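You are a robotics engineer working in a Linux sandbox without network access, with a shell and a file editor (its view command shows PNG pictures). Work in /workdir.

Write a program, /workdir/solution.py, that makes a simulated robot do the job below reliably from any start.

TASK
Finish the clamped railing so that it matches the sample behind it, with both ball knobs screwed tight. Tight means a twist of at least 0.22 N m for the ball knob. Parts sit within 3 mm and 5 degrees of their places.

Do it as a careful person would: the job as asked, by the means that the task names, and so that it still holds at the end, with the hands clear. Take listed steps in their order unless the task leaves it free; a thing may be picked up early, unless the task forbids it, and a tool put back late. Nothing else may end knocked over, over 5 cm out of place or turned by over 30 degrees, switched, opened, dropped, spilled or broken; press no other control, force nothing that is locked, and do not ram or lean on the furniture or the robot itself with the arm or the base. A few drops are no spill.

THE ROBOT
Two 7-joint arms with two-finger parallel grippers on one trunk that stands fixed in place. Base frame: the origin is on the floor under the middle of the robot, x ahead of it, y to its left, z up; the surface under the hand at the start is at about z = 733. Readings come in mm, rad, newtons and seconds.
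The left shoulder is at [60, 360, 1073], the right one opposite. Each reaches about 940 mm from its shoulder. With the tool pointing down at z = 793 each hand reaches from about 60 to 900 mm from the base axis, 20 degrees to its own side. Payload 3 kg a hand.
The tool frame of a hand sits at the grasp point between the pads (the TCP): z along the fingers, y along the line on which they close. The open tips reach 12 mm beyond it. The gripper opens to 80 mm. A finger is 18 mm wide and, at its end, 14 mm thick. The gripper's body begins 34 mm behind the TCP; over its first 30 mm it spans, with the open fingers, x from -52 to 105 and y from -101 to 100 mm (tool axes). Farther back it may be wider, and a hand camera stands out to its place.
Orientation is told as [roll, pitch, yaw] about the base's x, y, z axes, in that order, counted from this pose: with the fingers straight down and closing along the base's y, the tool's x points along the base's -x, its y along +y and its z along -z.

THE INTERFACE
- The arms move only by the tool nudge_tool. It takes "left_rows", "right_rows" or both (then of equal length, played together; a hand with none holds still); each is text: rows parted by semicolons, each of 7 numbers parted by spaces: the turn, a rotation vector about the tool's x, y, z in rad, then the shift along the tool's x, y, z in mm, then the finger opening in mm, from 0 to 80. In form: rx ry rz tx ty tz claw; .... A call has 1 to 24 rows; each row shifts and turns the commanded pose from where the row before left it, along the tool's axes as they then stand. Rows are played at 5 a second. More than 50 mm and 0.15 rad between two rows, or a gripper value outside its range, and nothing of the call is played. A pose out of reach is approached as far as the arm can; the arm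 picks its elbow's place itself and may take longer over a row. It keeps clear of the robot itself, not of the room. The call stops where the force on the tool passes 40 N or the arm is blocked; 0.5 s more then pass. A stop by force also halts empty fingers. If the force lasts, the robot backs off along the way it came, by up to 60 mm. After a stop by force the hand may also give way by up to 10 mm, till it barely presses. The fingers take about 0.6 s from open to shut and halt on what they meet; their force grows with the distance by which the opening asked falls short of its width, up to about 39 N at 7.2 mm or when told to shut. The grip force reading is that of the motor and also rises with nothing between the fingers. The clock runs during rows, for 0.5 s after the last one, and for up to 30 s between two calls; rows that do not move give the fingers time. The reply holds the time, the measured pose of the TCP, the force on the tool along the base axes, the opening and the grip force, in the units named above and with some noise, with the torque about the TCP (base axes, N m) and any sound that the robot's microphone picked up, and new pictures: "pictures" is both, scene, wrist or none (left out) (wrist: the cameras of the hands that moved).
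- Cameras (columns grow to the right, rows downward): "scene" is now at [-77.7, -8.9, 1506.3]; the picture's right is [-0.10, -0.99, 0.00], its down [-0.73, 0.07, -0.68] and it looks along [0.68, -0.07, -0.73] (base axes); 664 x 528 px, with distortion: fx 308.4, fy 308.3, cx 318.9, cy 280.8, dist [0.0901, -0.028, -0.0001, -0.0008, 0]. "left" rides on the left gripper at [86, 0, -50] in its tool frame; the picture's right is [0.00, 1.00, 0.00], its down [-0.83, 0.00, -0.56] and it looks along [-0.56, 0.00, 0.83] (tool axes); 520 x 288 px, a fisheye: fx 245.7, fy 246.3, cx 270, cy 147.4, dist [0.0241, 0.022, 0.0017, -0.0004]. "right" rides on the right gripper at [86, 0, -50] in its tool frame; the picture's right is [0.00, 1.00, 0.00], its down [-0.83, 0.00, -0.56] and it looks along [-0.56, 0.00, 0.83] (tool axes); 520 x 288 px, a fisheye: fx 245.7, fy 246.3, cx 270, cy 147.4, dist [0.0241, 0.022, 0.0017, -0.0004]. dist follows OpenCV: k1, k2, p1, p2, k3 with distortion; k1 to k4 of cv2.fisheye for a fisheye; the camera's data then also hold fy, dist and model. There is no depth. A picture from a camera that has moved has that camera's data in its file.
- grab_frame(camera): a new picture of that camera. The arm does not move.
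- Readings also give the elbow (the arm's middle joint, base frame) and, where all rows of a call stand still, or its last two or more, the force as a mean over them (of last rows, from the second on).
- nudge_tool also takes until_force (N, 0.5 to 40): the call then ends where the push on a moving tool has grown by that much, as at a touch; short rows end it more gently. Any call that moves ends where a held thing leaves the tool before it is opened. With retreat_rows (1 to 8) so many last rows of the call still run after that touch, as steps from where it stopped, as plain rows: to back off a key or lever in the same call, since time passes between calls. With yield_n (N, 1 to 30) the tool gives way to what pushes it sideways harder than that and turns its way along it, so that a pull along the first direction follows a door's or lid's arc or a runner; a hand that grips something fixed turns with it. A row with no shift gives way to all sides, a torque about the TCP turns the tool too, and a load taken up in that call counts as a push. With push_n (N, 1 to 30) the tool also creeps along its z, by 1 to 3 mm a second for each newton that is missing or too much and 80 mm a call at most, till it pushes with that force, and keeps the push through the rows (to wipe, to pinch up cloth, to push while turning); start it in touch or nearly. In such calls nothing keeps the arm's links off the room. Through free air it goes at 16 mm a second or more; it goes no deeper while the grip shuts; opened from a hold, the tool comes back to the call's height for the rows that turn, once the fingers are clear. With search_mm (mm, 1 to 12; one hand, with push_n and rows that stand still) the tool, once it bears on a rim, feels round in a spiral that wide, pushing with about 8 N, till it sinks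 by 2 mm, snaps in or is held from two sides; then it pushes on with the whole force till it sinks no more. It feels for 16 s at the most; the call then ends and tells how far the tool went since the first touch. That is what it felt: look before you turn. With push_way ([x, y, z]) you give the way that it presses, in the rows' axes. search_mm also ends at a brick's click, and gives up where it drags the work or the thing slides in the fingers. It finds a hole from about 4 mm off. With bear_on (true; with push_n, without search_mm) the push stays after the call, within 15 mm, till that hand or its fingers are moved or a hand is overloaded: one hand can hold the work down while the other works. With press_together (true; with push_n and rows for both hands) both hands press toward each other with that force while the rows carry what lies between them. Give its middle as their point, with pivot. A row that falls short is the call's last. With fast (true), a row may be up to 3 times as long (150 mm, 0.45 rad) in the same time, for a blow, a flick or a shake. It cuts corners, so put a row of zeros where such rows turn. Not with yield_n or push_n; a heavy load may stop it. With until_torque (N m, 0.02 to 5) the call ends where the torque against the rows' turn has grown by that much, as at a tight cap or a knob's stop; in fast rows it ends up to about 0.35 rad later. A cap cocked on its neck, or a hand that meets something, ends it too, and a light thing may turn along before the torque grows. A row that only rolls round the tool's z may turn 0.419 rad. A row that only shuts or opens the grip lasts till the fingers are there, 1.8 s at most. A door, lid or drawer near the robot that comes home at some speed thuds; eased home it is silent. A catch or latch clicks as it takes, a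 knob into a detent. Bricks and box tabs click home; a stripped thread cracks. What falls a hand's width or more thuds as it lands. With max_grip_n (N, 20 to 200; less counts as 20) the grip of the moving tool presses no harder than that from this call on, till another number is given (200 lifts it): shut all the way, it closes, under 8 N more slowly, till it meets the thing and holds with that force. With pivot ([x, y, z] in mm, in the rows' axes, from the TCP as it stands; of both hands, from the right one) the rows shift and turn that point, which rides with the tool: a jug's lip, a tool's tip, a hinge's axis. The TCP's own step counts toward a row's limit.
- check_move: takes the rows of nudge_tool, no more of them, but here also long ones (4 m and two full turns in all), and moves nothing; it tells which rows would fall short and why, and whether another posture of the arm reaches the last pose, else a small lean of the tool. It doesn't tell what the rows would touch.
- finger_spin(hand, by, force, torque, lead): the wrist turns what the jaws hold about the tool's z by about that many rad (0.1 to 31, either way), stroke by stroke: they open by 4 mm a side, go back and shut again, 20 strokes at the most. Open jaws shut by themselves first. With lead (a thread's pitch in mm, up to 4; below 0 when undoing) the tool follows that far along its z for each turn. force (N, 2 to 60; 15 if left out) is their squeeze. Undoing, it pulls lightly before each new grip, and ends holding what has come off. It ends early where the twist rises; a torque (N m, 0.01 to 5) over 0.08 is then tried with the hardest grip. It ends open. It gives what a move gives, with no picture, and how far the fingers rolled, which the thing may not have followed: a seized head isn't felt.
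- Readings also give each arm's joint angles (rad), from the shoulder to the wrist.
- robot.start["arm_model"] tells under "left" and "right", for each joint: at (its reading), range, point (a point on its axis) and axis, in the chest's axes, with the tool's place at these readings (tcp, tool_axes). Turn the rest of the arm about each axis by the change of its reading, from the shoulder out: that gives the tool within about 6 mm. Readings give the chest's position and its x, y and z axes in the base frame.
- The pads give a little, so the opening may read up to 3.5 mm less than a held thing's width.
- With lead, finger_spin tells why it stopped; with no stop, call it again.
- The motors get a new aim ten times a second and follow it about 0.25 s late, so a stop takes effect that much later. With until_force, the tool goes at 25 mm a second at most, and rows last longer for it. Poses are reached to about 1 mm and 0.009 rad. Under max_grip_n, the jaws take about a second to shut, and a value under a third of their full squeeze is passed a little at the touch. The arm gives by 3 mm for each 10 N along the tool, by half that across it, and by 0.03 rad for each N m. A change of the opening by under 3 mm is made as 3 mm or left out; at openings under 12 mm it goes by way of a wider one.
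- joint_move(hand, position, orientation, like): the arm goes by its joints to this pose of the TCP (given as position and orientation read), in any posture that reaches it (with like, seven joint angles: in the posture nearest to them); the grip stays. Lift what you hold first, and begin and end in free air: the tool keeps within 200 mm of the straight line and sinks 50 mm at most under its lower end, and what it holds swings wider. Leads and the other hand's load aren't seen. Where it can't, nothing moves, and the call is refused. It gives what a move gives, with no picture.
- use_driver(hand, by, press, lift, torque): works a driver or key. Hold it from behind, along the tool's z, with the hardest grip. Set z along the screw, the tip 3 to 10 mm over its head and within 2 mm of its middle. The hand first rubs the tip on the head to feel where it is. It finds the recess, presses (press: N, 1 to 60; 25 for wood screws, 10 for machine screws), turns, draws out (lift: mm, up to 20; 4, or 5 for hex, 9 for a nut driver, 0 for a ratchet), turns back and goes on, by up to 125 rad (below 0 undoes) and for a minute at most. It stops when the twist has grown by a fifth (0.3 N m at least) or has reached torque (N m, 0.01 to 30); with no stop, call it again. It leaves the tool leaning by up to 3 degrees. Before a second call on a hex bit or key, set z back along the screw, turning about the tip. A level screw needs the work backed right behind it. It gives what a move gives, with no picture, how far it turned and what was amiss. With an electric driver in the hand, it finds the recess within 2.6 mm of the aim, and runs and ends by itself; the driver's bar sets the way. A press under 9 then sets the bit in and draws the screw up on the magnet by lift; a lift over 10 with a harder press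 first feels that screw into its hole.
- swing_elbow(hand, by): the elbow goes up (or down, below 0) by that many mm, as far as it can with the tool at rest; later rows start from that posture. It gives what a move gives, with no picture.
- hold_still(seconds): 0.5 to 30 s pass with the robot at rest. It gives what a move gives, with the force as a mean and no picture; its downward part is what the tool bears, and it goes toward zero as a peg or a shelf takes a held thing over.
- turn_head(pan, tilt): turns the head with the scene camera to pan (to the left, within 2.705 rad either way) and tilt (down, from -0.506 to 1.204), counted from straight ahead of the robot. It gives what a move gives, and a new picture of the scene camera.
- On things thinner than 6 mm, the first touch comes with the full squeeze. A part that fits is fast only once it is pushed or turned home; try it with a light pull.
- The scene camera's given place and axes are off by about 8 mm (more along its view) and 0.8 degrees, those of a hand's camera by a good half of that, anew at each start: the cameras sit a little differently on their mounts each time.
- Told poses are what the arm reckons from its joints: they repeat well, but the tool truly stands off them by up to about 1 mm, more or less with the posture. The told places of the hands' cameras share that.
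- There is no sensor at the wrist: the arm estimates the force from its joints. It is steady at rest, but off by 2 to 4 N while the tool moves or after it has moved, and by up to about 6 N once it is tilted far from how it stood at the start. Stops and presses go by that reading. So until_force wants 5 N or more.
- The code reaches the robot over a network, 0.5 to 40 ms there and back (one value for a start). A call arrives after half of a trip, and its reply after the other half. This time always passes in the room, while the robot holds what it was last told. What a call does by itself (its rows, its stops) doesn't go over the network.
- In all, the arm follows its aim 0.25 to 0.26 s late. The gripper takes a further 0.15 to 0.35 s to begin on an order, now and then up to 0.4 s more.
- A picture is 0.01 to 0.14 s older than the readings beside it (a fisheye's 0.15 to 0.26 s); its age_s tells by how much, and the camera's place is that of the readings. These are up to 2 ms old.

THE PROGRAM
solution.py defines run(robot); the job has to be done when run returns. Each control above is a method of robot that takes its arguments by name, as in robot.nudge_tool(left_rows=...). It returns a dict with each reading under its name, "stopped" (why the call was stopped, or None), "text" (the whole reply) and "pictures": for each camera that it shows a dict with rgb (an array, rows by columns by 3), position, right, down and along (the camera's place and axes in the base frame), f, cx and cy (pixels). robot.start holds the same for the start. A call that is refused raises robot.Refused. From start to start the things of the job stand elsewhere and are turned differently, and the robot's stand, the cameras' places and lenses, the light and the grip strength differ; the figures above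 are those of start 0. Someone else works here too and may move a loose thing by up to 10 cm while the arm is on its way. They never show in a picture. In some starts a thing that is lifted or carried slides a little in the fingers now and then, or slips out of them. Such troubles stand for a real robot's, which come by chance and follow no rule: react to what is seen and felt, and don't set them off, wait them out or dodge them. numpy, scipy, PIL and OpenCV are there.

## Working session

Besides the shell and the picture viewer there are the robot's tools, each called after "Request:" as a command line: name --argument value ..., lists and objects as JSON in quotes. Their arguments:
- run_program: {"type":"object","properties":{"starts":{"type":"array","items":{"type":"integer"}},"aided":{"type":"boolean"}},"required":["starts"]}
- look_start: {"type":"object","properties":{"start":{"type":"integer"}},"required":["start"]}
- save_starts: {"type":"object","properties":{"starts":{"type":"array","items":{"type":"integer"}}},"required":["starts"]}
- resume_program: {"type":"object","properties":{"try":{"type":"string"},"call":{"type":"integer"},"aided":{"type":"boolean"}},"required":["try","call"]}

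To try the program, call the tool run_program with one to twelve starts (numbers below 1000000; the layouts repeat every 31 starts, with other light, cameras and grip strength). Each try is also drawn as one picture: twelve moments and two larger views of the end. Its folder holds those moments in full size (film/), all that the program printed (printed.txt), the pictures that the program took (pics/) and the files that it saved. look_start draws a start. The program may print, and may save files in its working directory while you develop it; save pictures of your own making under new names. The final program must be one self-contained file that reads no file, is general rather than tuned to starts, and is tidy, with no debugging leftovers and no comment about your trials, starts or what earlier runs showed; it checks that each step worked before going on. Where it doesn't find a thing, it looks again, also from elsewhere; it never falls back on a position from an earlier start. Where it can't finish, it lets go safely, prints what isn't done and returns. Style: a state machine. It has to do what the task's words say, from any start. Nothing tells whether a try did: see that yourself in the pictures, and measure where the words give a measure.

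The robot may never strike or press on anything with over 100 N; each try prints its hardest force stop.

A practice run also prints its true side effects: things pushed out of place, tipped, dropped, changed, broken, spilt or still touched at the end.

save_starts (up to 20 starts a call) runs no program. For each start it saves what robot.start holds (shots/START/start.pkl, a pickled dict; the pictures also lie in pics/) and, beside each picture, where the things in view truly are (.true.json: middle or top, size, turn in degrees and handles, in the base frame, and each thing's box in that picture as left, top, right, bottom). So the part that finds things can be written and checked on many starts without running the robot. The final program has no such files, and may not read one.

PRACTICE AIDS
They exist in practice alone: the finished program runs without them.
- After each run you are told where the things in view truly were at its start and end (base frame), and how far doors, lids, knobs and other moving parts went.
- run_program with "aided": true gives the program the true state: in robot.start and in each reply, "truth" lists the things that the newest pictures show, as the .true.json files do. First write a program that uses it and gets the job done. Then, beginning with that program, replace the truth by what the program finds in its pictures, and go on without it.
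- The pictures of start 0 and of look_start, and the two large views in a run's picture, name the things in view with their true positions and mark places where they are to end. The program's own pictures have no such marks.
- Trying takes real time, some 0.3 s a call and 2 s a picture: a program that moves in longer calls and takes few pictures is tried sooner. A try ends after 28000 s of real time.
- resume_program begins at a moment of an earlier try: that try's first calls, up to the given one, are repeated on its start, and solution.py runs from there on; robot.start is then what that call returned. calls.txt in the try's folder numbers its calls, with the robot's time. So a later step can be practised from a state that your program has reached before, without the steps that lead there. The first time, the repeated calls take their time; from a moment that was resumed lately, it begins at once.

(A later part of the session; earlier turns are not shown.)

```bash
cd /workdir; ls; ls dev dev/src; wc -l dev/src/*; ls runs | tail -30
```

```text
dev
pics
runs
shots
solution.py
start0
dev:
S.py
a.png
b.png
build.py
cam0.py
col.py
col2.py
d0.npy
ed.py
kin0.py
lg.sh
lib0.py
m0.png
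m1.png
m1.py
mont.py
rs.py
sb.sh
src
t1.py
t10.py
t11.py
t12.py
t13.py
t14.py
t15.py
t16.py
t17.py
t18.py
t19.py
t2.py
t20.py
t21.py
t22.py
t23.py
t24.py
t25.py
t26.py
t27.py
t28.py
t29.py
t3.py
t30.py
t31.py
t32.py
t33.py
t34.py
t35.py
t36.py
t37.py
t37b.py
t38.py
t39.py
t4.py
t40.py
t41.py
t42.py
t43.py
t44.py
t45.py
t46.py
t47.py
t48.py
t49.py
t5.py
t50.py
t51.py
t52.py
t6.py
t7.py
t8.py
t9.py
tail_collect.py
tail_drag.py
tail_hand.py
tail_log.py
tail_probe.py
tail_state.py
tail_survey.py
tile.py

dev/src:
01_base.py
02_shapes.py
03_view.py
04_find.py
05_arm.py
06_grips.py
07_rig.py
08_scene.py
09_tactics.py
10_job.py
    97 dev/src/01_base.py
   214 dev/src/02_shapes.py
   265 dev/src/03_view.py
   212 dev/src/04_find.py
   204 dev/src/05_arm.py
   346 dev/src/06_grips.py
   207 dev/src/07_rig.py
   167 dev/src/08_scene.py
   119 dev/src/09_tactics.py
   416 dev/src/10_job.py
  2247 total
019_start4
019_start5
020_start27
021_start1
021_start10
021_start11
021_start14
021_start15
021_start2
021_start25
021_start27
021_start6
021_start7
021_start8
021_start9
022_start25
023_start11
024_start11
025_start1
025_start10
025_start17
025_start18
025_start2
025_start21
025_start22
025_start23
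025_start25
025_start27
025_start29
025_start8
```

```bash
cd /workdir; cat dev/src/01_base.py dev/src/06*.py dev/src/07*.py
```

```text
"""Finish a clamped railing so that it matches the sample behind it.

The robot finds the frame, calibrates its cameras on it, reads the order of the balusters from the
sample and finds the loose parts. Each part is then picked and taken to its place. A part that no
grip takes there directly is first laid down where one does. Lengths are mm, angles rad, and poses
4 x 4 matrices in the base frame.
"""
import functools
import heapq
import itertools
from dataclasses import dataclass, field, replace

import cv2
import numpy as np
from scipy.spatial import ConvexHull
from scipy.spatial.transform import Rotation

HANDS = ("left", "right")
TABLE = 733.0
UP = np.array([0.0, 0.0, 1.0])
TOOL_DOWN = np.diag([-1.0, 1.0, -1.0])


class Setback(Exception):
    """A step did not work; the job goes on from a new look at the table."""


def other_hand(hand):
    return HANDS[hand == "left"]


# ---------------------------------------------------------------- geometry

def unit(v):
    return v / (np.linalg.norm(v, axis=-1, keepdims=True) + 1e-12)


def turn(vector):
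    vector = np.asarray(vector, float)
    return Rotation.from_rotvec(vector.reshape(-1, 3)).as_matrix().reshape(vector.shape + (3,))


def turn_vector(matrix):
    return Rotation.from_matrix(matrix.reshape(-1, 3, 3)).as_rotvec().reshape(matrix.shape[:-1])


def yawed(angle):
    return turn(np.multiply.outer(angle, UP))


def wrapped(angle):
    return (angle + np.pi) % (2 * np.pi) - np.pi


def angle_between(a, b):
    return np.arctan2(np.linalg.norm(np.cross(a, b), axis=-1), np.sum(a * b, axis=-1))


def shortest_turn(a, b):
    """The rotation vector that takes direction a to direction b."""
    return unit(np.cross(a, b)) * angle_between(a, b)[..., None]


def pose(position=(0, 0, 0), rotation=np.eye(3)):
    position = np.asarray(position, float)
    out = np.zeros(np.broadcast_shapes(position.shape[:-1], rotation.shape[:-2]) + (4, 4))
    out[..., :3, :3], out[..., :3, 3], out[..., 3, 3] = rotation, position, 1
    return out


def place(poses):
    return poses[..., :3, 3]


def axes(poses):
    return poses[..., :3, :3]


def inverse(poses):
    return np.linalg.inv(poses)


def shifted(poses, offset):
    return pose(place(poses) + offset, axes(poses))


def carried(poses, points):
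    """Points given in the axes of one or many poses, in the outer frame."""
    return points @ np.swapaxes(axes(poses), -1, -2) + place(poses)[..., None, :]


def grid(*ranges):
    return np.stack(np.meshgrid(*ranges, indexing="ij"), -1).reshape(-1, len(ranges)).astype(float)


def ramp(value, low, high):
    return np.clip((value - low) / (high - low), 0, 1)
# ---------------------------------------------------------------- ways to grip a part

@dataclass(eq=False)
class Grip:
    """The tool's pose in a part's axes, the width between the pads, and how much this grip is liked."""
    tool: np.ndarray
    width: float
    merit: float
    pitch: float
    along: float
    skew: float = 0.0


def skewing(along, skew):
    """A turn of a lying part about the upright through a place on its axis."""
    return pose(along * UP, turn([skew, 0, 0])) @ pose(-along * UP)


def clear_of_body(shape, tool):
    points = carried(inverse(tool), shape.edges[:, 0])
    return not ((points > HAND_BODY[:, :1] - 3) & (points < HAND_BODY[:, 1:] + 3)).all(-1).any()


def grips_on(shape, choices, back=2.0, turns=(0, 180), skews=(0,), to_shape=np.eye(4)):
    """Grips at places along a part's axis, pitched toward its foot, that keep the hand off the part."""
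    grips = []
    for (along, degrees, merit), spin, skew in itertools.product(choices, np.radians(turns), np.radians(skews)):
        pitch = np.radians(degrees)
        square = pose(along * UP, turn([0, -np.pi / 2 - pitch, 0]) @ yawed(np.pi + spin)) @ pose(-back * UP)
        tool = to_shape @ skewing(along, skew) @ square
        if clear_of_body(shape, tool):
            points = carried(inverse(tool), shape.edges[:, 0])
            width = 2 * np.abs(points[(np.abs(points[:, 0]) < 10.5) & (points[:, 2] < 12), 1]).max()
            grips.append(Grip(tool, width, merit - back / 15 - abs(skew), pitch, along, skew))
    return grips


def baluster_grips(shape, places):
    """The usual grips on a baluster; for where it lies hemmed in, shallow ones and skew ones that may turn it."""
    crosswise = [(along, degrees, merit - abs(degrees) / 100) for along, merit in places for degrees in range(-30, 31, 15)]
    usual = grips_on(shape, crosswise + [(71, 45, 0), (-71, -45, -0.5), (71, 60, 0), (71, 75, 0), (71, 90, 0.2)])
    steep = [choice for choice in crosswise if abs(choice[1]) < 20]
    return usual, grips_on(shape, crosswise, 6.0), grips_on(shape, steep, 5.0, skews=(-32, -20, 20, 32))


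GRIPS, SPARE_GRIPS, SKEW_GRIPS = {}, {}, {}
GRIPS[VASE], SPARE_GRIPS[VASE], SKEW_GRIPS[VASE] = baluster_grips(VASE, [(-31, 0.3), (0, 0), (36, 0), (71, -0.3), (-71, -0.3)])
GRIPS[BOBBIN], SPARE_GRIPS[BOBBIN], SKEW_GRIPS[BOBBIN] = baluster_grips(BOBBIN, [(0, 0.3), (42, 0), (71, -0.3)])
RIGHTING_GRIPS = grips_on(KNOB, [(0, 65, 0.3)], turns=[0]) + grips_on(KNOB, [(0, 35, 0.3)], turns=[180])
GRIPS[KNOB] = grips_on(KNOB, [(0, degrees, degrees / 180) for degrees in (50, 75, 90)]) + RIGHTING_GRIPS
SPARE_GRIPS[KNOB] = (grips_on(KNOB, [(0, degrees, -1) for degrees in (-15, 10, 30)], turns=(0, 25, -25, 180, 155, 205))
                     + grips_on(KNOB, [(-4, 0, -1.5)], turns=(90, 270)))
GRIPS[RAIL] = grips_on(RAIL, [(along, degrees, -abs(along) / 60 - abs(degrees) / 40)
                              for along in range(-60, 61, 20) for degrees in (0, -10, 10, -20, 20, -30, 30)],
                       to_shape=pose(rotation=np.array([[0, 0, 1], [0, -1, 0], [1, 0, 0]])))
SAME_POSES = {BOBBIN: [pose(), pose(rotation=turn([np.pi, 0, 0]))], RAIL: [pose(), pose(rotation=yawed(np.pi))]}
GAPS = (2.5, 4, 7, 12)


@dataclass(eq=False)
class Press(Grip):
    """Shut fingertips set on a lying baluster.

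    track is how far it can roll under them, and lead how far they gain on it for each mm that it rolls.
    """
    track: float = 0.0
    lead: float = 1.0
    drags: bool = False


def presses_on(shape, places):
    """The farther the fingers lean, the squarer they have to stand to the baluster; a neck gives most hold for a drag."""
    down, presses = pose(rotation=turn([0, -np.pi / 2, 0])), []
    for (along, radius), (yaw, pitch) in itertools.product(places, grid(np.arange(24) * np.pi / 12, np.arange(-3, 4) / 4)):
        neck, askew, across = radius < 10, abs(np.sin(2 * yaw)), abs(np.cos(yaw))
        if abs(pitch) < (0.8 if askew < 0.1 and neck else 0.6 if askew < 0.6 else 0.3):
            tip = pose([radius, 0, along], turn([yaw, 0, 0]) @ turn([0, pitch, 0])) @ down
            tool = tip @ pose([9 * np.sign(np.round(tip[0, 0], 3)), 0, -12])
            track = 6.5 + 10 * across if pitch else 10 + 6 * across
            presses.append(Press(tool, 0, neck / 2 - abs(pitch) * (1 + askew), pitch, along, 0, track,
                                 0.6 if neck else 1, neck or (across < 0.3 and radius > 13)))
    return [press for press in presses if clear_of_body(shape, press.tool)]


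PRESSES = {VASE: presses_on(VASE, [(-31, 17), (37, 7.5), (68, 13)]), BOBBIN: presses_on(BOBBIN, [(0, 14), (42, 8), (-42, 8)])}


def fitting_grips(seat):
    """The grips with which a part can be put into its seat."""
    grips, up = GRIPS[seat.shape], seat.local[2, 2]
    if seat.shape is KNOB:
        return [g for g in grips if g.pitch > 1.5]
    return grips if seat.shape is RAIL else [g for g in grips if up * g.along > 60 and up * g.pitch > 0.5]


def upright(at):
    return np.abs(at[..., 2, 2]) > 0.8


def rolls(part):
    return part.shape in PRESSES and not upright(part.pose)


def spun_level(at):
    """A round part's pose, spun about its axis till its x axis points as far up as it can."""
    return at @ pose(rotation=yawed(np.arctan2(at[..., 2, 1], at[..., 2, 0])))


def spins(shape, at, coarse=False):
    """The turns about its axis by which a grip on a part can be shifted."""
    if not shape.round:
        degrees = [0]
    elif upright(at).all():
        degrees = np.arange(0, 360, 45 if coarse else 10)
    else:
        degrees = [0] if coarse else np.arange(-30, 31, 6)
    return pose(rotation=yawed(np.radians(degrees)))


def off_table(tools):
    """Draws tools back along their fingers, by a few mm at most, till the tips clear the table."""
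    tips = carried(tools, grid([-9, 9], [-30, 30], [12]))[..., 2].min(-1)
    back = np.clip((TABLE + 3.5 - tips) / np.maximum(-tools[..., 2, 2], 0.3), 0, 6)
    return shifted(tools, -back[..., None] * tools[..., :3, 2])


def way_out(tools):
    """The steepest way up in the plane of the pads."""
    return unit(UP - tools[..., :3, 1] * tools[..., 2, 1, None])


def footprint(shape, poses):
    """A part's points, brought down to where anything that stands beside it is met."""
    return carried(poses, shape.cloud) * [1, 1, 0] + (TABLE + 12) * UP


@dataclass
class Hold:
    """A hand at a grip on a part."""
    hand: str
    grip: Grip
    part_pose: np.ndarray
    tool: np.ndarray
    opening: float
    score: float


GOOD, FAIR = 1.0, 0.5


def best_score(holds):
    return max((hold.score for hold in holds), default=-np.inf)


class Planner:
    """Finds holds on parts, and free spots on the table from which a part can be fitted."""

    def __init__(self, arms):
        self.arms, self.failed = arms, []

    @staticmethod
    def ease(tools, width, terrain):
        """How far hands may be off before they touch anything, and the opening that allows most."""
        ease, opening = np.zeros(len(tools)), np.zeros(len(tools))
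        left = np.flatnonzero((tools[:, 2, 2] < -0.45) & (terrain.room(carried(tools, finger_cloud(width + 5))) > 0))
        body = carried(tools[left], BODY_CLOUD)
        body_room = np.minimum(terrain.room(body), 2 * (body[..., 2].min(1, initial=np.inf) - TABLE - 2))
        for gap in np.minimum(GAPS, (80 - width) / 2):
            fingers = terrain.room(carried(tools[left], finger_cloud(width + 2 * gap)))
            room = np.minimum(np.minimum(fingers, body_room), gap)
            better = room > ease[left]
            ease[left[better]], opening[left[better]] = room[better], width + 2 * gap
        return ease, opening

    def rate(self, hand, tools, ease, terrain, lift):
        """Scores for tool poses that the arm reaches, also lift mm higher; minus infinity for the others."""
        arm, scores = self.arms[hand], np.full(len(tools), -np.inf)
        left = np.flatnonzero((ease > 0) & (np.linalg.norm(place(tools) - arm.shoulder, axis=1) < 1000))
        if len(left):
            joints, slack = arm.solve(tools[left])
            above, miss = arm.approach(joints, shifted(tools[left], lift * UP), 4)
            slack = np.where(miss < 1, np.minimum(slack, arm.slack(above)), -1)
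            room = terrain.link_room(arm.links(joints)) - LINK_GAP
            good = (slack > 0.04) & (room > 2)
            merit = (np.log(ease[left]) + 0.7 * np.log(np.clip(slack, 0.01, 0.4) / 0.4) + 0.5 * np.log(np.clip(room, 1, 25) / 25)
                     - np.abs(tools[left, 2, 1]) - 0.1 * np.abs(joints[:, [2, 4, 6]]).sum(1))
            scores[left[good]] = merit[good]
        for failed in self.failed:
            scores -= 0.8 * (np.abs((tools - failed) * [50, 50, 50, 1]).max((1, 2)) < 20)
        return scores

    def holds(self, shape, at, terrain, grips=None, hands=HANDS, each=1):
        """The best hold or holds of each hand with each grip on a part at a pose, best first."""
        starts = at @ np.array(SAME_POSES.get(shape, [pose()]))
        starts = spun_level(starts) if shape.round else starts
        grips = GRIPS[shape] if grips is None else grips
        poses = (starts[:, None] @ spins(shape, at)).reshape(-1, 4, 4)
        tools = off_table(poses @ np.array([grip.tool for grip in grips])[:, None])
        ease, opening = np.swapaxes([self.ease(t, grip.width, terrain) for t, grip in zip(tools, grips)], 0, 1)
        holds = []
        for hand in hands:
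            scores = self.rate(hand, tools.reshape(-1, 4, 4), ease.ravel(), terrain, 35).reshape(ease.shape)
            holds += [Hold(hand, grip, poses[k], tools[g, k], opening[g, k], scores[g, k] + grip.merit)
                      for g, grip in enumerate(grips) for k in np.argsort(-scores[g])[:each] if scores[g, k] > -np.inf]
        return sorted(holds, key=lambda hold: -hold.score)

    def best_at(self, hold, shape, spots, terrain):
        """The best score of a hold's hand and grip on a part at each of some spots."""
        turns = spins(shape, spots, coarse=True)
        tools = off_table(spots[:, None] @ turns @ hold.grip.tool).reshape(-1, 4, 4)
        ease = self.ease(tools, hold.grip.width, terrain)[0]
        return self.rate(hold.hand, tools, ease * (ease >= 4), terrain, 35).reshape(len(spots), -1).max(1)

    def picks(self, part, terrain):
        """The holds on a loose part; the spare ones too where the usual ones are poor."""
        holds = self.holds(part.shape, part.pose, terrain)
        if best_score(holds) < GOOD and part.shape in SPARE_GRIPS and not upright(part.pose):
            holds += self.holds(part.shape, part.pose, terrain, SPARE_GRIPS[part.shape])
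        return sorted(holds, key=lambda hold: -hold.score)

    def all_picks(self, part, terrain):
        """The picks on a loose part; where they are poor, also skew ones, best with room for the part to turn square."""
        holds = self.picks(part, terrain)
        if best_score(holds) <= FAIR and rolls(part):
            for hold in self.holds(part.shape, part.pose, terrain, SKEW_GRIPS[part.shape]):
                square = footprint(part.shape, hold.part_pose @ skewing(hold.grip.along, hold.grip.skew))
                holds.append(hold if terrain.room(square) else replace(hold, score=hold.score - 0.7))
        return sorted(holds, key=lambda hold: -hold.score)

    @staticmethod
    def free_spots(shape, lying, frame, terrain):
        """Resting poses on the table before the frame, with room round the part; and that room."""
        yaws = range(0, 360, 30) if lying else [0] if shape is KNOB else [-30, -15, 0, 15, 30, 150, 165, 180, 195, 210]
        x, y, yaw = grid(np.arange(-400, 401, 40), np.arange(80, 340, 30), np.radians(yaws)).T
        spots = frame @ shifted(resting(shape, x, y, yaw, lying), -place(frame)[2] * UP)
        clouds = footprint(shape, spots)
        room = terrain.room(clouds)
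        local = carried(inverse(frame), clouds)
        free = (room >= 20) & (np.abs(local[..., 0]).max(1) < 470) & (local[..., 1].max(1) < 350)
        return spots[free], room[free]

    def stations(self, part, lying, holds, fits, frame, terrain):
        """Pairs of a hold and a spot to put the part with it, best where one of the fits takes it up again."""
        spots, room = self.free_spots(part.shape, lying, frame, terrain)
        if not len(spots):
            return []
< truncated lines 344-380 >
...ll):
        return shifted(self.part.pose, cell @ self.ways)

    def jam(self, cell):
        """How many of the baluster's points would be close to other things."""
        return (self.terrain.room(footprint(self.part.shape, self.moved(cell))[:, None]) < 2.5).sum()

    def presses(self, cell):
        """The score of each hand with each press when the fingertips are at a cell."""
        tools = shifted(self.tools, cell @ self.ways)
        ease = np.minimum(self.terrain.room(carried(tools, hand_cloud(0))), 12)
        scores = np.array([self.planner.rate(hand, tools, ease * (ease > 1), self.terrain, 35) for hand in HANDS])
        return scores + [grip.merit for grip in self.grips]

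    def along(self, path):
        """The fingertips' cells as the baluster goes through some cells in one stroke, and the presses' scores."""
        rolled = path[:, 1] - (path[:, 1].max() + path[:, 1].min()) / 2
        cells = path + rolled[:, None] * [0, 1]
        scores = np.min([self.presses(tuple(cell)) for cell in cells], axis=0)
        able = (self.tracks >= np.ptp(rolled) * self.CELL[1]) & (self.drags >= min(np.ptp(path[:, 0]), 1))
        return cells, np.where(able, scores, -np.inf)

    def paths(self, least):
        """Chains of cells to where the best pick scores over least, the most worthwhile first."""
        queue, done = [(0.0, True, ((0, 0),))], set()
        while queue:
            cost, going_on, path = heapq.heappop(queue)
            cell = path[-1]
            if not going_on:
                yield np.array(path)
            elif cell not in done:
                done.add(cell)
                score = best_score(self.planner.picks(Thing(self.part.shape, self.moved(cell)), self.terrain))
                if score > least and any(cell):
                    heapq.heappush(queue, (cost + 2 * max(GOOD + 0.5 - score, 0), False, path))
                for step in itertools.product((-1, 0, 1), repeat=2):
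                    beside = (cell[0] + step[0], cell[1] + step[1])
                    if beside not in done and (np.abs(beside) <= self.SPAN).all() and self.jam(beside) <= self.jam(cell):
                        press = self.along(np.array([cell, beside]))[1].max()
                        if press > -np.inf:
                            toil = np.abs(step) @ self.COSTS * (1 + max(GOOD - press, 0) / 2)
                            heapq.heappush(queue, (cost + toil, True, path + (beside,)))

    def strokes(self, path):
        """Holds that go along all of a path, each with the fingers' way from there and the baluster's shift.

        Flat fingertips start short of the baluster's top; an edge, which would squeeze it out there, starts on it.
        """
        cells, scores = self.along(path)
        for h, k in zip(*np.unravel_index(np.argsort(-scores, axis=None)[:10], scores.shape)):
            if scores[h, k] > -np.inf:
                press = self.grips[k]
                start = shifted(self.tools[k], cells[0] @ self.ways * (press.track >= 10))
                yield (Hold(HANDS[h], press, self.part.pose, start, 0, scores[h, k]),
                       path[1:] * [1, 1 + press.lead] @ self.ways, path[-1] @ self.ways)

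    def first_strokes(self, least):
        """The strokes with which a way to a better place can begin, the best ways and the longest strokes first."""
        tried = set()
        for path in itertools.islice(self.paths(least), 12):
            for count in range(min(len(path), 9), 1, -1):
                if path[:count].tobytes() not in tried:
                    tried.add(path[:count].tobytes())
                    yield from self.strokes(path[:count])
# ---------------------------------------------------------------- the robot

FREE_PACE, LOADED_PACE, SLOW_PACE = (40, 0.13), (28, 0.1), (10, 0.05)


class Rig:
    """Keeps the readings and the commanded poses, and turns paths into rows."""
    HIGH = 1140.0

    def __init__(self, robot):
        self.robot, self.readings = robot, dict(robot.start)
        chest = pose(self.readings["chest position"], np.array(self.readings["chest axes"]).T)
        self.arms = {hand: Arm(self.readings["arm_model"][hand], chest) for hand in HANDS}
        self.cameras = {name: Camera(np.repeat([5, 0.009] if name in HANDS else [10, 0.015], 3))
                        for name in HANDS + ("scene",)}
        self.aims = {hand: self.tool(hand) for hand in HANDS}
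        self.openings = {hand: min(self.width(hand), 80) for hand in HANDS}
        pictures = self.readings["pictures"]
        self.mounts = {hand: inverse(self.tool(hand)) @ told_pose(pictures[hand]) for hand in HANDS}
        for name, picture in pictures.items():
            self.view(name, picture)

    def call(self, control, **arguments):
        try:
            reply = getattr(self.robot, control)(**arguments)
        except self.robot.Refused as refusal:
            raise Setback(f"{control} was refused: {refusal}") from None
        self.readings.update(reply)
        return reply

    def tool(self, hand):
        rotation = Rotation.from_euler("xyz", self.readings[f"{hand}_orientation"]).as_matrix()
        return pose(self.readings[f"{hand}_position"], rotation @ TOOL_DOWN)

    def joints(self, hand):
        return np.array(self.readings[f"{hand}_joint angles"], float)

    def width(self, hand):
        return self.readings[f"{hand}_gripper_width"]

    def force(self, hand):
        return np.array(self.readings[f"{hand}_contact_force"], float)

    def other_arm(self, hand):
        """Points along the arm and across the hand that is not this one."""
        other = other_hand(hand)
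        across = carried(self.tool(other), np.array([[0, -60, -60], [0, 60, -60], [60, 0, -40]]))
        return np.concatenate([self.arms[other].links(self.joints(other)[None])[0], across])

    def view(self, name, picture):
        boxes = [hand_boxes(self.tool(hand), self.width(hand)) for hand in HANDS]
        for hand in set(HANDS) - {name}:
            arm = self.arms[hand]
            links = arm.links(self.joints(hand)[None])[0]
            links = np.concatenate([links, np.linspace(arm.shoulder, links[0], 4)[:-1]])
            boxes += [(pose(links), np.full((len(links), 3), 65.0)),
                      (self.tool(hand)[None] @ pose([70, 0, -60]), np.array([[40.0, 18, 28]]))]
        told = self.tool(name) @ self.mounts[name] if name in HANDS else told_pose(picture)
        return View(picture, told, self.cameras[name], joined(*boxes))

    def look(self, name):
        return self.view(name, self.call("grab_frame", camera=name)["pictures"][name])

    def settle_aim(self, hand, aim):
        """The commanded pose cannot be far from the measured one; after a stop it is not known otherwise."""
        tool = self.tool(hand)
        gap = inverse(tool) @ aim
        shift, spin = place(gap), turn_vector(axes(gap))
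        believed = np.linalg.norm(shift) < 2.5 and np.linalg.norm(spin) < 0.02
        self.aims[hand] = tool @ pose(np.clip(shift, -0.8, 0.8), turn(np.clip(spin, -0.005, 0.005))) if believed else tool

    def play(self, hand, path, opening=None, **options):
        """Leads the tool through some poses and lets it come to rest; gives why it stopped, if it did."""
        if opening is not None:
            self.openings[hand] = float(np.clip(opening, 0, 80))
        path = list(path)
        path += [path[-1] if path else self.aims[hand]] * 2
        while path:
            part, path = path[:24], path[24:]
            steps = inverse(np.array([self.aims[hand]] + part[:-1])) @ np.array(part)
            rows = "; ".join(" ".join(f"{x:.5f}" for x in (*spin, *shift, self.openings[hand]))
                             for spin, shift in zip(turn_vector(axes(steps)), place(steps)))
            stopped = self.call("nudge_tool", **{f"{hand}_rows": rows}, **options)["stopped"]
            self.settle_aim(hand, self.tool(hand) if stopped else part[-1])
            if stopped:
                return stopped
        return None

    def glide(self, hand, goal, pace=SLOW_PACE, **options):
        """A straight move; gives why it stopped, if it did."""
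        start = self.aims[hand]
        shift, spin = place(goal) - place(start), turn_vector(axes(goal) @ axes(start).T)
        count = int(np.ceil(max(np.linalg.norm(shift) / pace[0], np.linalg.norm(spin) / pace[1], 1)))
        shares = np.arange(1, count + 1)[:, None] / count
        return self.play(hand, pose(place(start) + shares * shift, turn(shares * spin) @ axes(start)), **options)

    def grip(self, hand, *openings):
        """Moves only the fingers, through these openings."""
        self.openings[hand] = float(np.clip(openings[-1], 0, 80))
        rows = "; ".join(f"0 0 0 0 0 0 {opening:.1f}" for opening in np.clip(openings + openings[-1:] * 3, 0, 80))
        self.call("nudge_tool", **{f"{hand}_rows": rows})

    def holding(self, hand):
        return self.openings[hand] == 0 and self.width(hand) > 7

    def miss(self, hand, goal):
        """How far the tool is from a pose, with 0.01 rad counted as 1 mm."""
        gap = inverse(goal) @ self.tool(hand)
        return max(np.linalg.norm(place(gap)), 100 * np.linalg.norm(turn_vector(axes(gap))))

    def facing(self, hand, goal):
        """A pose high over the table, and the easy posture for it in which the whole arm faces a goal."""
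        arm = self.arms[hand]
        high = arm.poses(arm.drawn_in(arm.course(goal), self.HIGH))
        return high, arm.solve(high[None])[0][0]

    def swing(self, hand, goal, joints):
        """Goes by the joints to a pose high over the table."""
        angles = Rotation.from_matrix(axes(goal) @ TOOL_DOWN).as_euler("xyz")
        self.call("joint_move", hand=hand, position=place(goal).tolist(), orientation=angles.tolist(), like=joints.tolist())
        self.settle_aim(hand, goal)

    def route(self, hand, goal, terrain, load=None, opening=None, start=None):
        cloud = hand_cloud(self.width(hand))
        if opening is not None:
            cloud = np.concatenate([cloud, finger_cloud(opening)])
        if load is not None:
            cloud = np.concatenate([cloud, load])
        tool, joints = start or (self.aims[hand], self.joints(hand))
        return find_route(self.arms[hand], joints, tool, goal, cloud, terrain,
                          self.other_arm(hand), FREE_PACE if load is None else LOADED_PACE)

    def reaches(self, hand, stops, terrain, load=None, opening=None, start=None):
        """Whether there is a route to the first of some poses, and the arm can go straight on through the others."""
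        arm = self.arms[hand]
        last_stretch = arm.poses(steps_along(arm.course(np.array(stops)), *SLOW_PACE))
        if not terrain.room(carried(last_stretch, BODY_CLOUD)).all():
            return False
        path = self.route(hand, stops[0], terrain, load, opening, start)
        if path is None:
            return False
        postures = arm.follow(start[1] if start else self.joints(hand), np.concatenate([path, last_stretch]))
        return postures is not None and (terrain.link_room(arm.links(postures)) > LINK_GAP).all()

    def travel(self, hand, goal, terrain, load=None, opening=None):
        """Takes the hand, and the points of its load, to a pose through free air; False if there is no way."""
        path = self.route(hand, goal, terrain, load, opening)
        if path is None:
            return False
        stopped = self.play(hand, path, opening)
        if not stopped and 2 < self.miss(hand, goal) < 40:
            stopped = self.glide(hand, goal)
        if stopped or self.miss(hand, goal) > 4:
            raise Setback(f"the {hand} hand did not get there: {stopped or 'it fell short'}")
        return True

    def rest_pose(self, hand):
        arm = self.arms[hand]
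        side = np.sign(arm.shoulder[1])
        return arm.poses(np.array([arm.shoulder[0] + 330, arm.shoulder[1] + side * 230, self.HIGH, 0, 0, side * 0.3]))

    def park(self, hand, terrain):
        """Takes a hand to its side of the table, and the arm to an easy posture."""
        rest, arm = self.rest_pose(hand), self.arms[hand]
        easy = arm.solve(rest[None])[0][0]
        if self.miss(hand, rest) > 5 and not self.travel(hand, rest, terrain, opening=80):
            high = arm.course(self.aims[hand])
            high[:3] = arm.drawn_in(high, 1180)[:3]
            self.glide(hand, shifted(self.aims[hand], 60 * UP), until_force=15)
            self.glide(hand, arm.poses(high), LOADED_PACE)
        if np.abs(self.joints(hand) - easy).max() > 0.25 and place(self.tool(hand))[2] > self.HIGH - 40:
            self.swing(hand, rest, easy)
        if self.miss(hand, rest) > 30:
            raise Setback(f"the {hand} hand did not get back to its side")

    def viewpoints(self, hand, points, distance, terrain, boxes, merit):
        """Tool poses from which a hand's camera sees some points, best first; merit(cameras) adds to their scores."""
        arm, target = self.arms[hand], points.mean(0)
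        leans = [(0, 0)] + [size * yawed(a)[:2, 0] for size in (0.3, 0.6) for a in np.arange(6) * np.pi / 3]
        course = np.array([[0, 0, 0, *lean, yaw] for lean in leans for yaw in np.arange(12) * np.pi / 6])
        rotations = axes(arm.poses(course))
        sight = rotations @ unit(np.array([-0.46, 0, 0.89]))
        ranges = distance * np.array([1, 1.25, 1.55, 1.9])[:, None, None]
        tools = pose(target - ranges * sight - rotations @ place(HAND_CAMERA), rotations).reshape(-1, 4, 4)
        tools = tools[(place(tools)[:, 0] > 300) & (terrain.room(carried(tools, hand_cloud(80)[::2])) >= 20)
                      & (place(tools)[:, 2] > TABLE + 90)]
        if len(tools):
            joints, slack = arm.solve(tools)
            links = arm.links(joints)
            tools = tools[(slack > 0.15) & (terrain.link_room(links) > 25) & clear_of_arm(links, tools, self.other_arm(hand))]
        if not len(tools):
            return tools
        cameras = tools @ HAND_CAMERA
        x, y, z = np.moveaxis(carried(inverse(cameras), points), -1, 0)
        seen = (np.abs(np.arctan2(x, np.hypot(y, z))) < 0.85) & (np.abs(np.arctan2(y, z) + 0.08) < 0.43)
        seen &= ~hidden(place(cameras)[:, None], points, boxes)
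        score = 4 * seen.mean(1) - 1.5 * np.log(np.linalg.norm(place(cameras) - target, axis=1) / distance)
        score -= 0.5 * angle_between(tools[:, :3, 2], -UP)
        score -= np.linalg.norm((arm.course(tools) - arm.course(self.aims[hand])) * [1, 1, 1, 200, 200, 150], axis=1) / 900
        return tools[np.argsort(-score - merit(cameras))]

    def look_at(self, hand, points, distance, terrain, boxes, merit):
        """A picture of some points by a hand's camera, or None if the hand finds no place for it."""
        for tool in self.viewpoints(hand, points, distance, terrain, boxes, merit)[:6]:
            if self.travel(hand, tool, terrain, opening=80):
                return self.look(hand)
        return None
```

```bash
cd /workdir; sed -n 236,290p dev/src/06*.py; cat dev/src/08*.py dev/src/09*.py
```

```text
        clouds = footprint(shape, spots)
        room = terrain.room(clouds)
        local = carried(inverse(frame), clouds)
        free = (room >= 20) & (np.abs(local[..., 0]).max(1) < 470) & (local[..., 1].max(1) < 350)
        return spots[free], room[free]

    def stations(self, part, lying, holds, fits, frame, terrain):
        """Pairs of a hold and a spot to put the part with it, best where one of the fits takes it up again."""
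        spots, room = self.free_spots(part.shape, lying, frame, terrain)
        if not len(spots):
            return []
        later = np.max([self.best_at(fit, part.shape, spots, terrain) + fit.score for fit in fits] + [0 * room - 20], axis=0)
        later += np.log(room) - np.linalg.norm(place(spots) - place(part.pose), axis=1) / 600
        options, useful = [], []
        for hold in (hold for hold in holds if useful.count(hold.hand) < 4):
            near = np.linalg.norm(place(spots)[:, :2] - self.arms[hold.hand].shoulder[:2], axis=1) < 800
            best = np.argsort(np.where(near, -later, np.inf))[:200]
            scores = self.best_at(hold, part.shape, spots[best], terrain) + later[best] + 3 * hold.score
            options += [(scores[k], hold, spots[best[k]]) for k in np.argsort(-scores)[:12] if scores[k] > -np.inf]
            useful += [hold.hand] * bool(scores.max() > -np.inf)
        return [option[1:] for option in sorted(options, key=lambda option: -option[0])]

    def way_stations(self, part, holds, fits, frame, terrain):
        """Stations for a part; a toppled knob that no hold stands up is laid where another does."""
        found = self.stations(part, part.shape in PRESSES, holds, fits, frame, terrain)
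        if found or part.shape is not KNOB:
            return found
        righting = [Hold(hand, grip, part.pose, grip.tool, 80, 0) for hand in HANDS for grip in RIGHTING_GRIPS]
        return self.stations(part, True, holds, righting, frame, terrain)


class Shoving:
    """Plans how fingertips that press on a lying baluster bring it to a better place.

    The baluster slides lengthwise with them, and rolls crosswise by half of their way.
    Its places are cells, counted in steps along and across it.
    """
    CELL, SPAN, COSTS = np.array([[12], [6]]), np.array([26, 14]), np.array([0.04, 0.09])

    def __init__(self, planner, part, terrain):
        self.planner, self.part, self.terrain, self.grips = planner, part, terrain, PRESSES[part.shape]
        self.tools = spun_level(part.pose) @ np.array([grip.tool for grip in self.grips])
        across = unit(np.cross(part.pose[:3, 2], UP))
        self.ways = self.CELL * np.array([np.cross(UP, across), across])
        self.tracks, self.drags = np.array([(press.track, press.drags) for press in self.grips]).T
        self.jam, self.presses = functools.cache(self.jam), functools.cache(self.presses)

    def moved(self, cell):
        return shifted(self.part.pose, cell @ self.ways)

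    def jam(self, cell):
        """How many of the baluster's points would be close to other things."""
        return (self.terrain.room(footprint(self.part.shape, self.moved(cell))[:, None]) < 2.5).sum()

    def presses(self, cell):
# ---------------------------------------------------------------- what is known of the table

def guard(low, high, at=pose()):
    """A block of space to keep out of."""
    return Thing(Shape("guard", [block(low, high, "other", 100)]), at)


class Scene:
    """Finds and keeps the poses of the frame, the fixed things round it and the parts."""

    def __init__(self, rig):
        self.rig, self.frame, self.surveyed = rig, None, False
        self.fixtures, self.loose, self.seats = [], [], []

    def fitted(self):
        return [seat.part for seat in self.seats if seat.part]

    def things(self, but=None):
        return [thing for thing in self.fixtures + self.loose + self.fitted() if thing is not but]

    def missing(self):
        """The shapes of the parts that are neither fitted nor known to lie somewhere."""
        shapes = [seat.shape for seat in self.seats if not seat.part]
        for part in self.loose:
            shapes.remove(part.shape)
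        return shapes

    def open_seats(self):
        """The empty seats whose turn it is."""
        empty = [seat for seat in self.seats if not seat.part]
        return [seat for seat in empty if seat.stage == empty[0].stage]

    def guards(self):
        """Wherever something may stand that has not been found yet."""
        if self.frame is None:
            return [guard((350, -800, TABLE), (1150, 800, TABLE + 320))]
        zones = [((-450, -400, -36), (450, -120, 290)), ((-700, -120, -36), (700, 400, 30)),
                 ((-700, -120, -36), (-250, 400, 160)), ((250, -120, -36), (700, 400, 160))]
        return [guard(*zone, self.frame) for zone in zones if not self.surveyed]

    def terrain(self, but=None, extra=()):
        return Terrain(self.things(but) + self.guards() + list(extra))

    def park(self):
        terrain = self.terrain()
        for hand in HANDS:
            self.rig.park(hand, terrain)

    def locate(self):
        """Finds the frame with the head's camera, turning the head if it has to."""
        pan, tilt = self.rig.readings["head pan, tilt"]
        for turn_by in (0, -0.3, 0.3, -0.6, 0.6):
            if turn_by:
                self.rig.call("turn_head", pan=pan + turn_by, tilt=tilt)
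            view = self.rig.look("scene")
            self.frame = find_frame(view)
            if self.frame is not None:
                self.fixtures = [Thing(FRAME, self.frame)]
                return
        raise Setback("the frame is not in sight")

    def tour(self, hand, targets, varied=False):
        """Pictures of sets of points, given in the frame's axes, each from some distance."""
        terrain, boxes, views = self.terrain(), solids(self.things()), []

        def novelty(cameras):
            target = points.mean(0)
            apart = [angle_between(place(cameras) - target, view.eye - target)
                     + 0.5 * np.linalg.norm(turn_vector(axes(cameras) @ axes(view.pose).T), axis=1) for view in views]
            return 2 * np.minimum(np.min(apart, axis=0), 1.3) if varied and views else 0

        for local, distance in targets:
            points = carried(self.frame, local)
            view = self.rig.look_at(hand, points, distance, terrain, boxes, novelty)
            views += [view] if view else []
        return views

    def side_view(self, hand, thing, boxes, axis):
        """A picture of a thing against a plain background, and along an axis if that can be had."""
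        others, cloud = self.things(thing), thing.shape.cloud
        points = carried(thing.pose, cloud[::max(1, len(cloud) // 30)])
        alike = solids(others, thing.shape.colours[-1])

        def clarity(cameras):
            plain = ~backed(place(cameras)[:, None], points, alike, 3)
            return 3 * plain.mean(1) + 2 * np.abs(unit(place(cameras) - place(thing.pose)) @ axis)

        return self.rig.look_at(hand, points, 260, self.terrain(thing, [thing]), joined(solids(others), boxes), clarity)

    def table_views(self, close_ups=False, distance=330):
        """Pictures of the whole table by all cameras; with close_ups, also of the frame's holes from several sides."""
        holes = grid(SLOT_X, [0], [2])
        whole = np.concatenate([holes, grid([-POST_X, POST_X], [0], [STUD_TOP])])
        zones = [((0, 100, 200, 300), (-48, -90, -160)), ((250, 370, 490), (-120, 20, 160)), ((0, 120, 240), (50, 150, 280))]
        views = [self.rig.look("scene")]
        for hand, side in zip(HANDS, (1, -1)):
            if close_ups:
                views += self.tour(hand, [(whole, 330), (holes, 200), (holes, 280), (holes, 240)], varied=True)
            views += self.tour(hand, [(grid(side * np.array(xs), ys, [-20]), distance) for xs, ys in zones])
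            self.rig.park(hand, self.terrain())
        return views

    def calibrate(self, views):
        """Fits the frame and the mounts of the cameras to each other."""
        fit = fit_shape(FRAME, self.frame, views, [], level_prior(TABLE + FRAME_FOOT, give=0.5),
                        (30, 22, 16, 12, 8, 6, 4, 2.5, 2), list(self.rig.cameras.values()))
        if fit.support < 0.55:
            for camera in self.rig.cameras.values():
                camera.adjust(np.zeros(6))
            raise Setback("the cameras do not agree on where the frame is")
        self.frame = self.fixtures[0].pose = fit.pose

    def read_pattern(self, views):
        """Finds the sample and learns from it which baluster goes where."""
        sample = find_sample(views, self.frame)
        if sample is None:
            raise Setback("the sample is not in sight")
        boxes = solids(self.fixtures)
        pattern = read_sample(views, sample, boxes)
        for hand in HANDS:
            if pattern is None:
                points = carried(inverse(self.frame) @ sample, grid(SLOT_X, [0], [30, 120]))
                views = views + self.tour(hand, [(points, 300), (points, 380)], varied=True)
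                self.rig.park(hand, self.terrain())
                pattern = read_sample(views, sample, boxes)
        if pattern is None:
            raise Setback("the sample's balusters cannot be made out")
        self.seats = railing_seats(pattern)
        self.fixtures += [Thing(SAMPLE, sample)] + [Thing(s.shape, sample @ s.local) for s in self.seats if s.stage == 0]

    def take_stock(self, views):
        """Forgets the loose parts and finds them anew, with the racks that are not known yet."""
        for seat in self.seats:
            if seat.part and self.gone(seat.part, views):
                seat.part, seat.tight = None, False
        self.loose = []
        racks = [shape for shape in (LONG_RACK, SHORT_RACK) if all(thing.shape is not shape for thing in self.fixtures)]
        for thing in find_parts(views, self.frame, self.things(), self.missing() + racks):
            (self.fixtures if thing.shape in racks else self.loose).append(thing)
        self.surveyed = self.surveyed or not self.missing()

    def gone(self, thing, views):
        """Whether views that have a thing's place in sight do not show it there."""
        found = [find_edges(view, thing.shape, thing.pose, self.things(thing), 4) for view in views]
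        shown = sum((edges.weights > 0.3).sum() for edges in found)
        due = sum(((edges.weights > 0.3) | edges.due).sum() for edges in found)
        return due > 0.3 * len(outline(thing.shape, np.array([300.0, 0, 300]))[0]) and shown < 0.35 * due

    def refit(self, part, views, reaches=(8, 5, 3, 2), swing=0.03):
        """Corrects a loose part's pose by new views; False if they do not show it about there."""
        def prior(at):
            spin = turn_vector(axes(aligning(part.shape, part.pose, at)))
            return np.append(spin / [0.01, 0.01, swing], (at[2, 3] - part.pose[2, 3]) / 0.3)

        fit = fit_shape(part.shape, part.pose, views, self.things(part), prior, reaches)
        if trusted(fit) and fit.error < 3:
            part.pose = fit.pose
        return trusted(fit)

    def anchor(self, views, held=None):
        """Takes out what each view is off by, so that it shows the frame where the frame is."""
        others = self.things(self.fixtures[0]) + [held] * bool(held)
        for view in views:
            fit = fit_shape(FRAME, self.frame, [view], others, near_prior(self.frame, 1.0, 0.002), (5, 3, 2))
            if trusted(fit):
                view.told = self.frame @ inverse(fit.pose) @ view.told
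        return views
# ---------------------------------------------------------------- what to do next

@dataclass
class Step:
    """A hold on a part and what for: to fit it into a seat, to shove it, or else to lay it aside.

    Where the arm would come to the hold in a bad posture, start is a pose and a posture to come from.
    """
    part: Thing
    hold: Hold
    seat: Seat = None
    stroke: np.ndarray = None
    shift: np.ndarray = None
    start: tuple = None


def approach_stops(tool):
    """Where the tool pauses on its way down to a pose: high over it, just clear of the part, and there."""
    near = shifted(tool, 30 * way_out(tool))
    return [shifted(near, 65 * UP), near, tool]


class Tactics:
    """Offers next steps, the most useful first."""
    MOST_SHOVES = 7

    def __init__(self, scene, planner):
        self.scene, self.planner = scene, planner

    def later_terrain(self, part, seats):
        """The terrain, without one part, once some seats are filled."""
        return self.scene.terrain(part, [Thing(s.shape, self.scene.frame @ s.local) for s in seats if not s.part])

    def finished_terrain(self, part):
        return self.later_terrain(part, [seat for seat in self.scene.seats if seat.stage == 0])

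    def fits(self, part, seat):
        """The holds with which a part goes into a seat when its turn has come."""
        terrain = self.later_terrain(part, [other for other in self.scene.seats if other.stage < seat.stage])
        return self.planner.holds(seat.shape, self.scene.frame @ seat.local, terrain, fitting_grips(seat))

    def next_fits(self, part):
        """The best few holds that take a part into any empty seat of its shape, scored by the worst seat."""
        seats = [seat for seat in self.scene.seats if seat.shape is part.shape and not seat.part]
        tables = [{(fit.hand, fit.grip): fit for fit in self.fits(part, seat)} for seat in seats]
        fits = [replace(fit, score=min(table[key].score if key in table else -3 for table in tables))
                for key, fit in tables[0].items() if part.shape not in PRESSES or abs(fit.grip.pitch) < 0.9]
        return sorted(fits, key=lambda fit: -fit.score)[:6]

    def lying_on(self, part):
        """The balusters that are propped up on a part."""
        propped = [other for other in self.scene.loose if other is not part and rolls(other)
                   and other.pose[2, 3] > max(part.pose[2, 3], TABLE + 16) + 4]
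        return [other for other in propped if Terrain([other]).room(carried(part.pose, part.shape.skin)) < 2.5]

    def in_the_way(self, part):
        """The loose parts beside a part, and beside the shoves and the hold that would be best without them."""
        bare, places = Terrain(self.scene.fixtures + self.scene.fitted()), part.pose[None]
        if rolls(part) and best_score(self.planner.all_picks(part, bare)) <= FAIR:
            shoving = Shoving(self.planner, part, bare)
            places = shoving.moved(next(shoving.paths(-np.inf), np.zeros((1, 2))))
        holds = self.planner.all_picks(Thing(part.shape, places[-1]), bare)[:1]
        cloud = np.concatenate([*footprint(part.shape, places)] + [carried(h.tool, hand_cloud(h.opening)) for h in holds])
        return [other for other in self.scene.loose if other is not part and Terrain([other]).room(cloud) < 35]

    def hemmed_in(self, part):
        """Whether a part has no fair hold at all, or would lose it once the balusters stand."""
        later = best_score(self.planner.picks(part, self.finished_terrain(part)))
        if later > GOOD:
            return False
        now = best_score(self.planner.picks(part, self.scene.terrain(part)))
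        return later < now - 0.2 or rolls(part)

    def direct(self, part, seat, least):
        """Steps that take a part to a seat in one grip."""
        fits = {(fit.hand, fit.grip): fit.score for fit in self.fits(part, seat)}
        picks = self.planner.holds(part.shape, part.pose, self.scene.terrain(part), fitting_grips(seat))
        scores = [(pick.score + fits[pick.hand, pick.grip], pick) for pick in picks
                  if min(pick.score, fits.get((pick.hand, pick.grip), -np.inf) + 1) > least]
        return [(score, Step(part, pick, seat)) for score, pick in scores]

    def aside(self, part, picks):
        """Steps that lay a part where it is easy to fit from."""
        pairs = self.planner.way_stations(part, picks, self.next_fits(part), self.scene.frame, self.finished_terrain(part))
        return [Step(part, hold) for hold in {id(hold): hold for hold, _ in pairs}.values()]

    def freeing(self, part):
        """Steps that get a part out of where it lies: by a grip, by shoving it, or by clearing its neighbours."""
        for other in self.lying_on(part):
            yield from self.freeing(other)
        terrain = self.scene.terrain(part)
        picks = self.planner.all_picks(part, terrain)
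        score = best_score(picks)
        good_enough = score > FAIR or part.shoves >= self.MOST_SHOVES
        if good_enough:
            yield from self.aside(part, picks)
        if rolls(part):
            yield from (Step(part, hold, None, *ways) for hold, *ways in Shoving(self.planner, part, terrain).first_strokes(score + 0.4))
        for other in self.in_the_way(part):
            yield from self.aside(other, self.planner.picks(other, self.scene.terrain(other)))
        if not good_enough:
            yield from self.aside(part, picks)

    def steps(self):
        seats = self.scene.open_seats()
        due = [part for part in self.scene.loose if any(seat.shape is part.shape for seat in seats)]
        if seats[0].stage == 0:
            hemmed = [part for part in self.scene.loose if self.hemmed_in(part)]
            for part in sorted(hemmed, key=lambda part: -best_score(self.planner.picks(part, self.scene.terrain(part)))):
                yield from self.freeing(part)
        for shape in dict.fromkeys(seat.shape for seat in seats):
            parts = [part for part in due if part.shape is shape]
            for least in (GOOD - 0.3, -np.inf):
                for seat in (seat for seat in seats if seat.shape is shape):
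                    options = [option for part in parts if not self.lying_on(part) for option in self.direct(part, seat, least)]
                    yield from (step for _, step in sorted(options, key=lambda option: -option[0])[:6])
                for part in parts:
                    if least == -np.inf or not (upright(part.pose) or part.laid):
                        yield from self.freeing(part)
```

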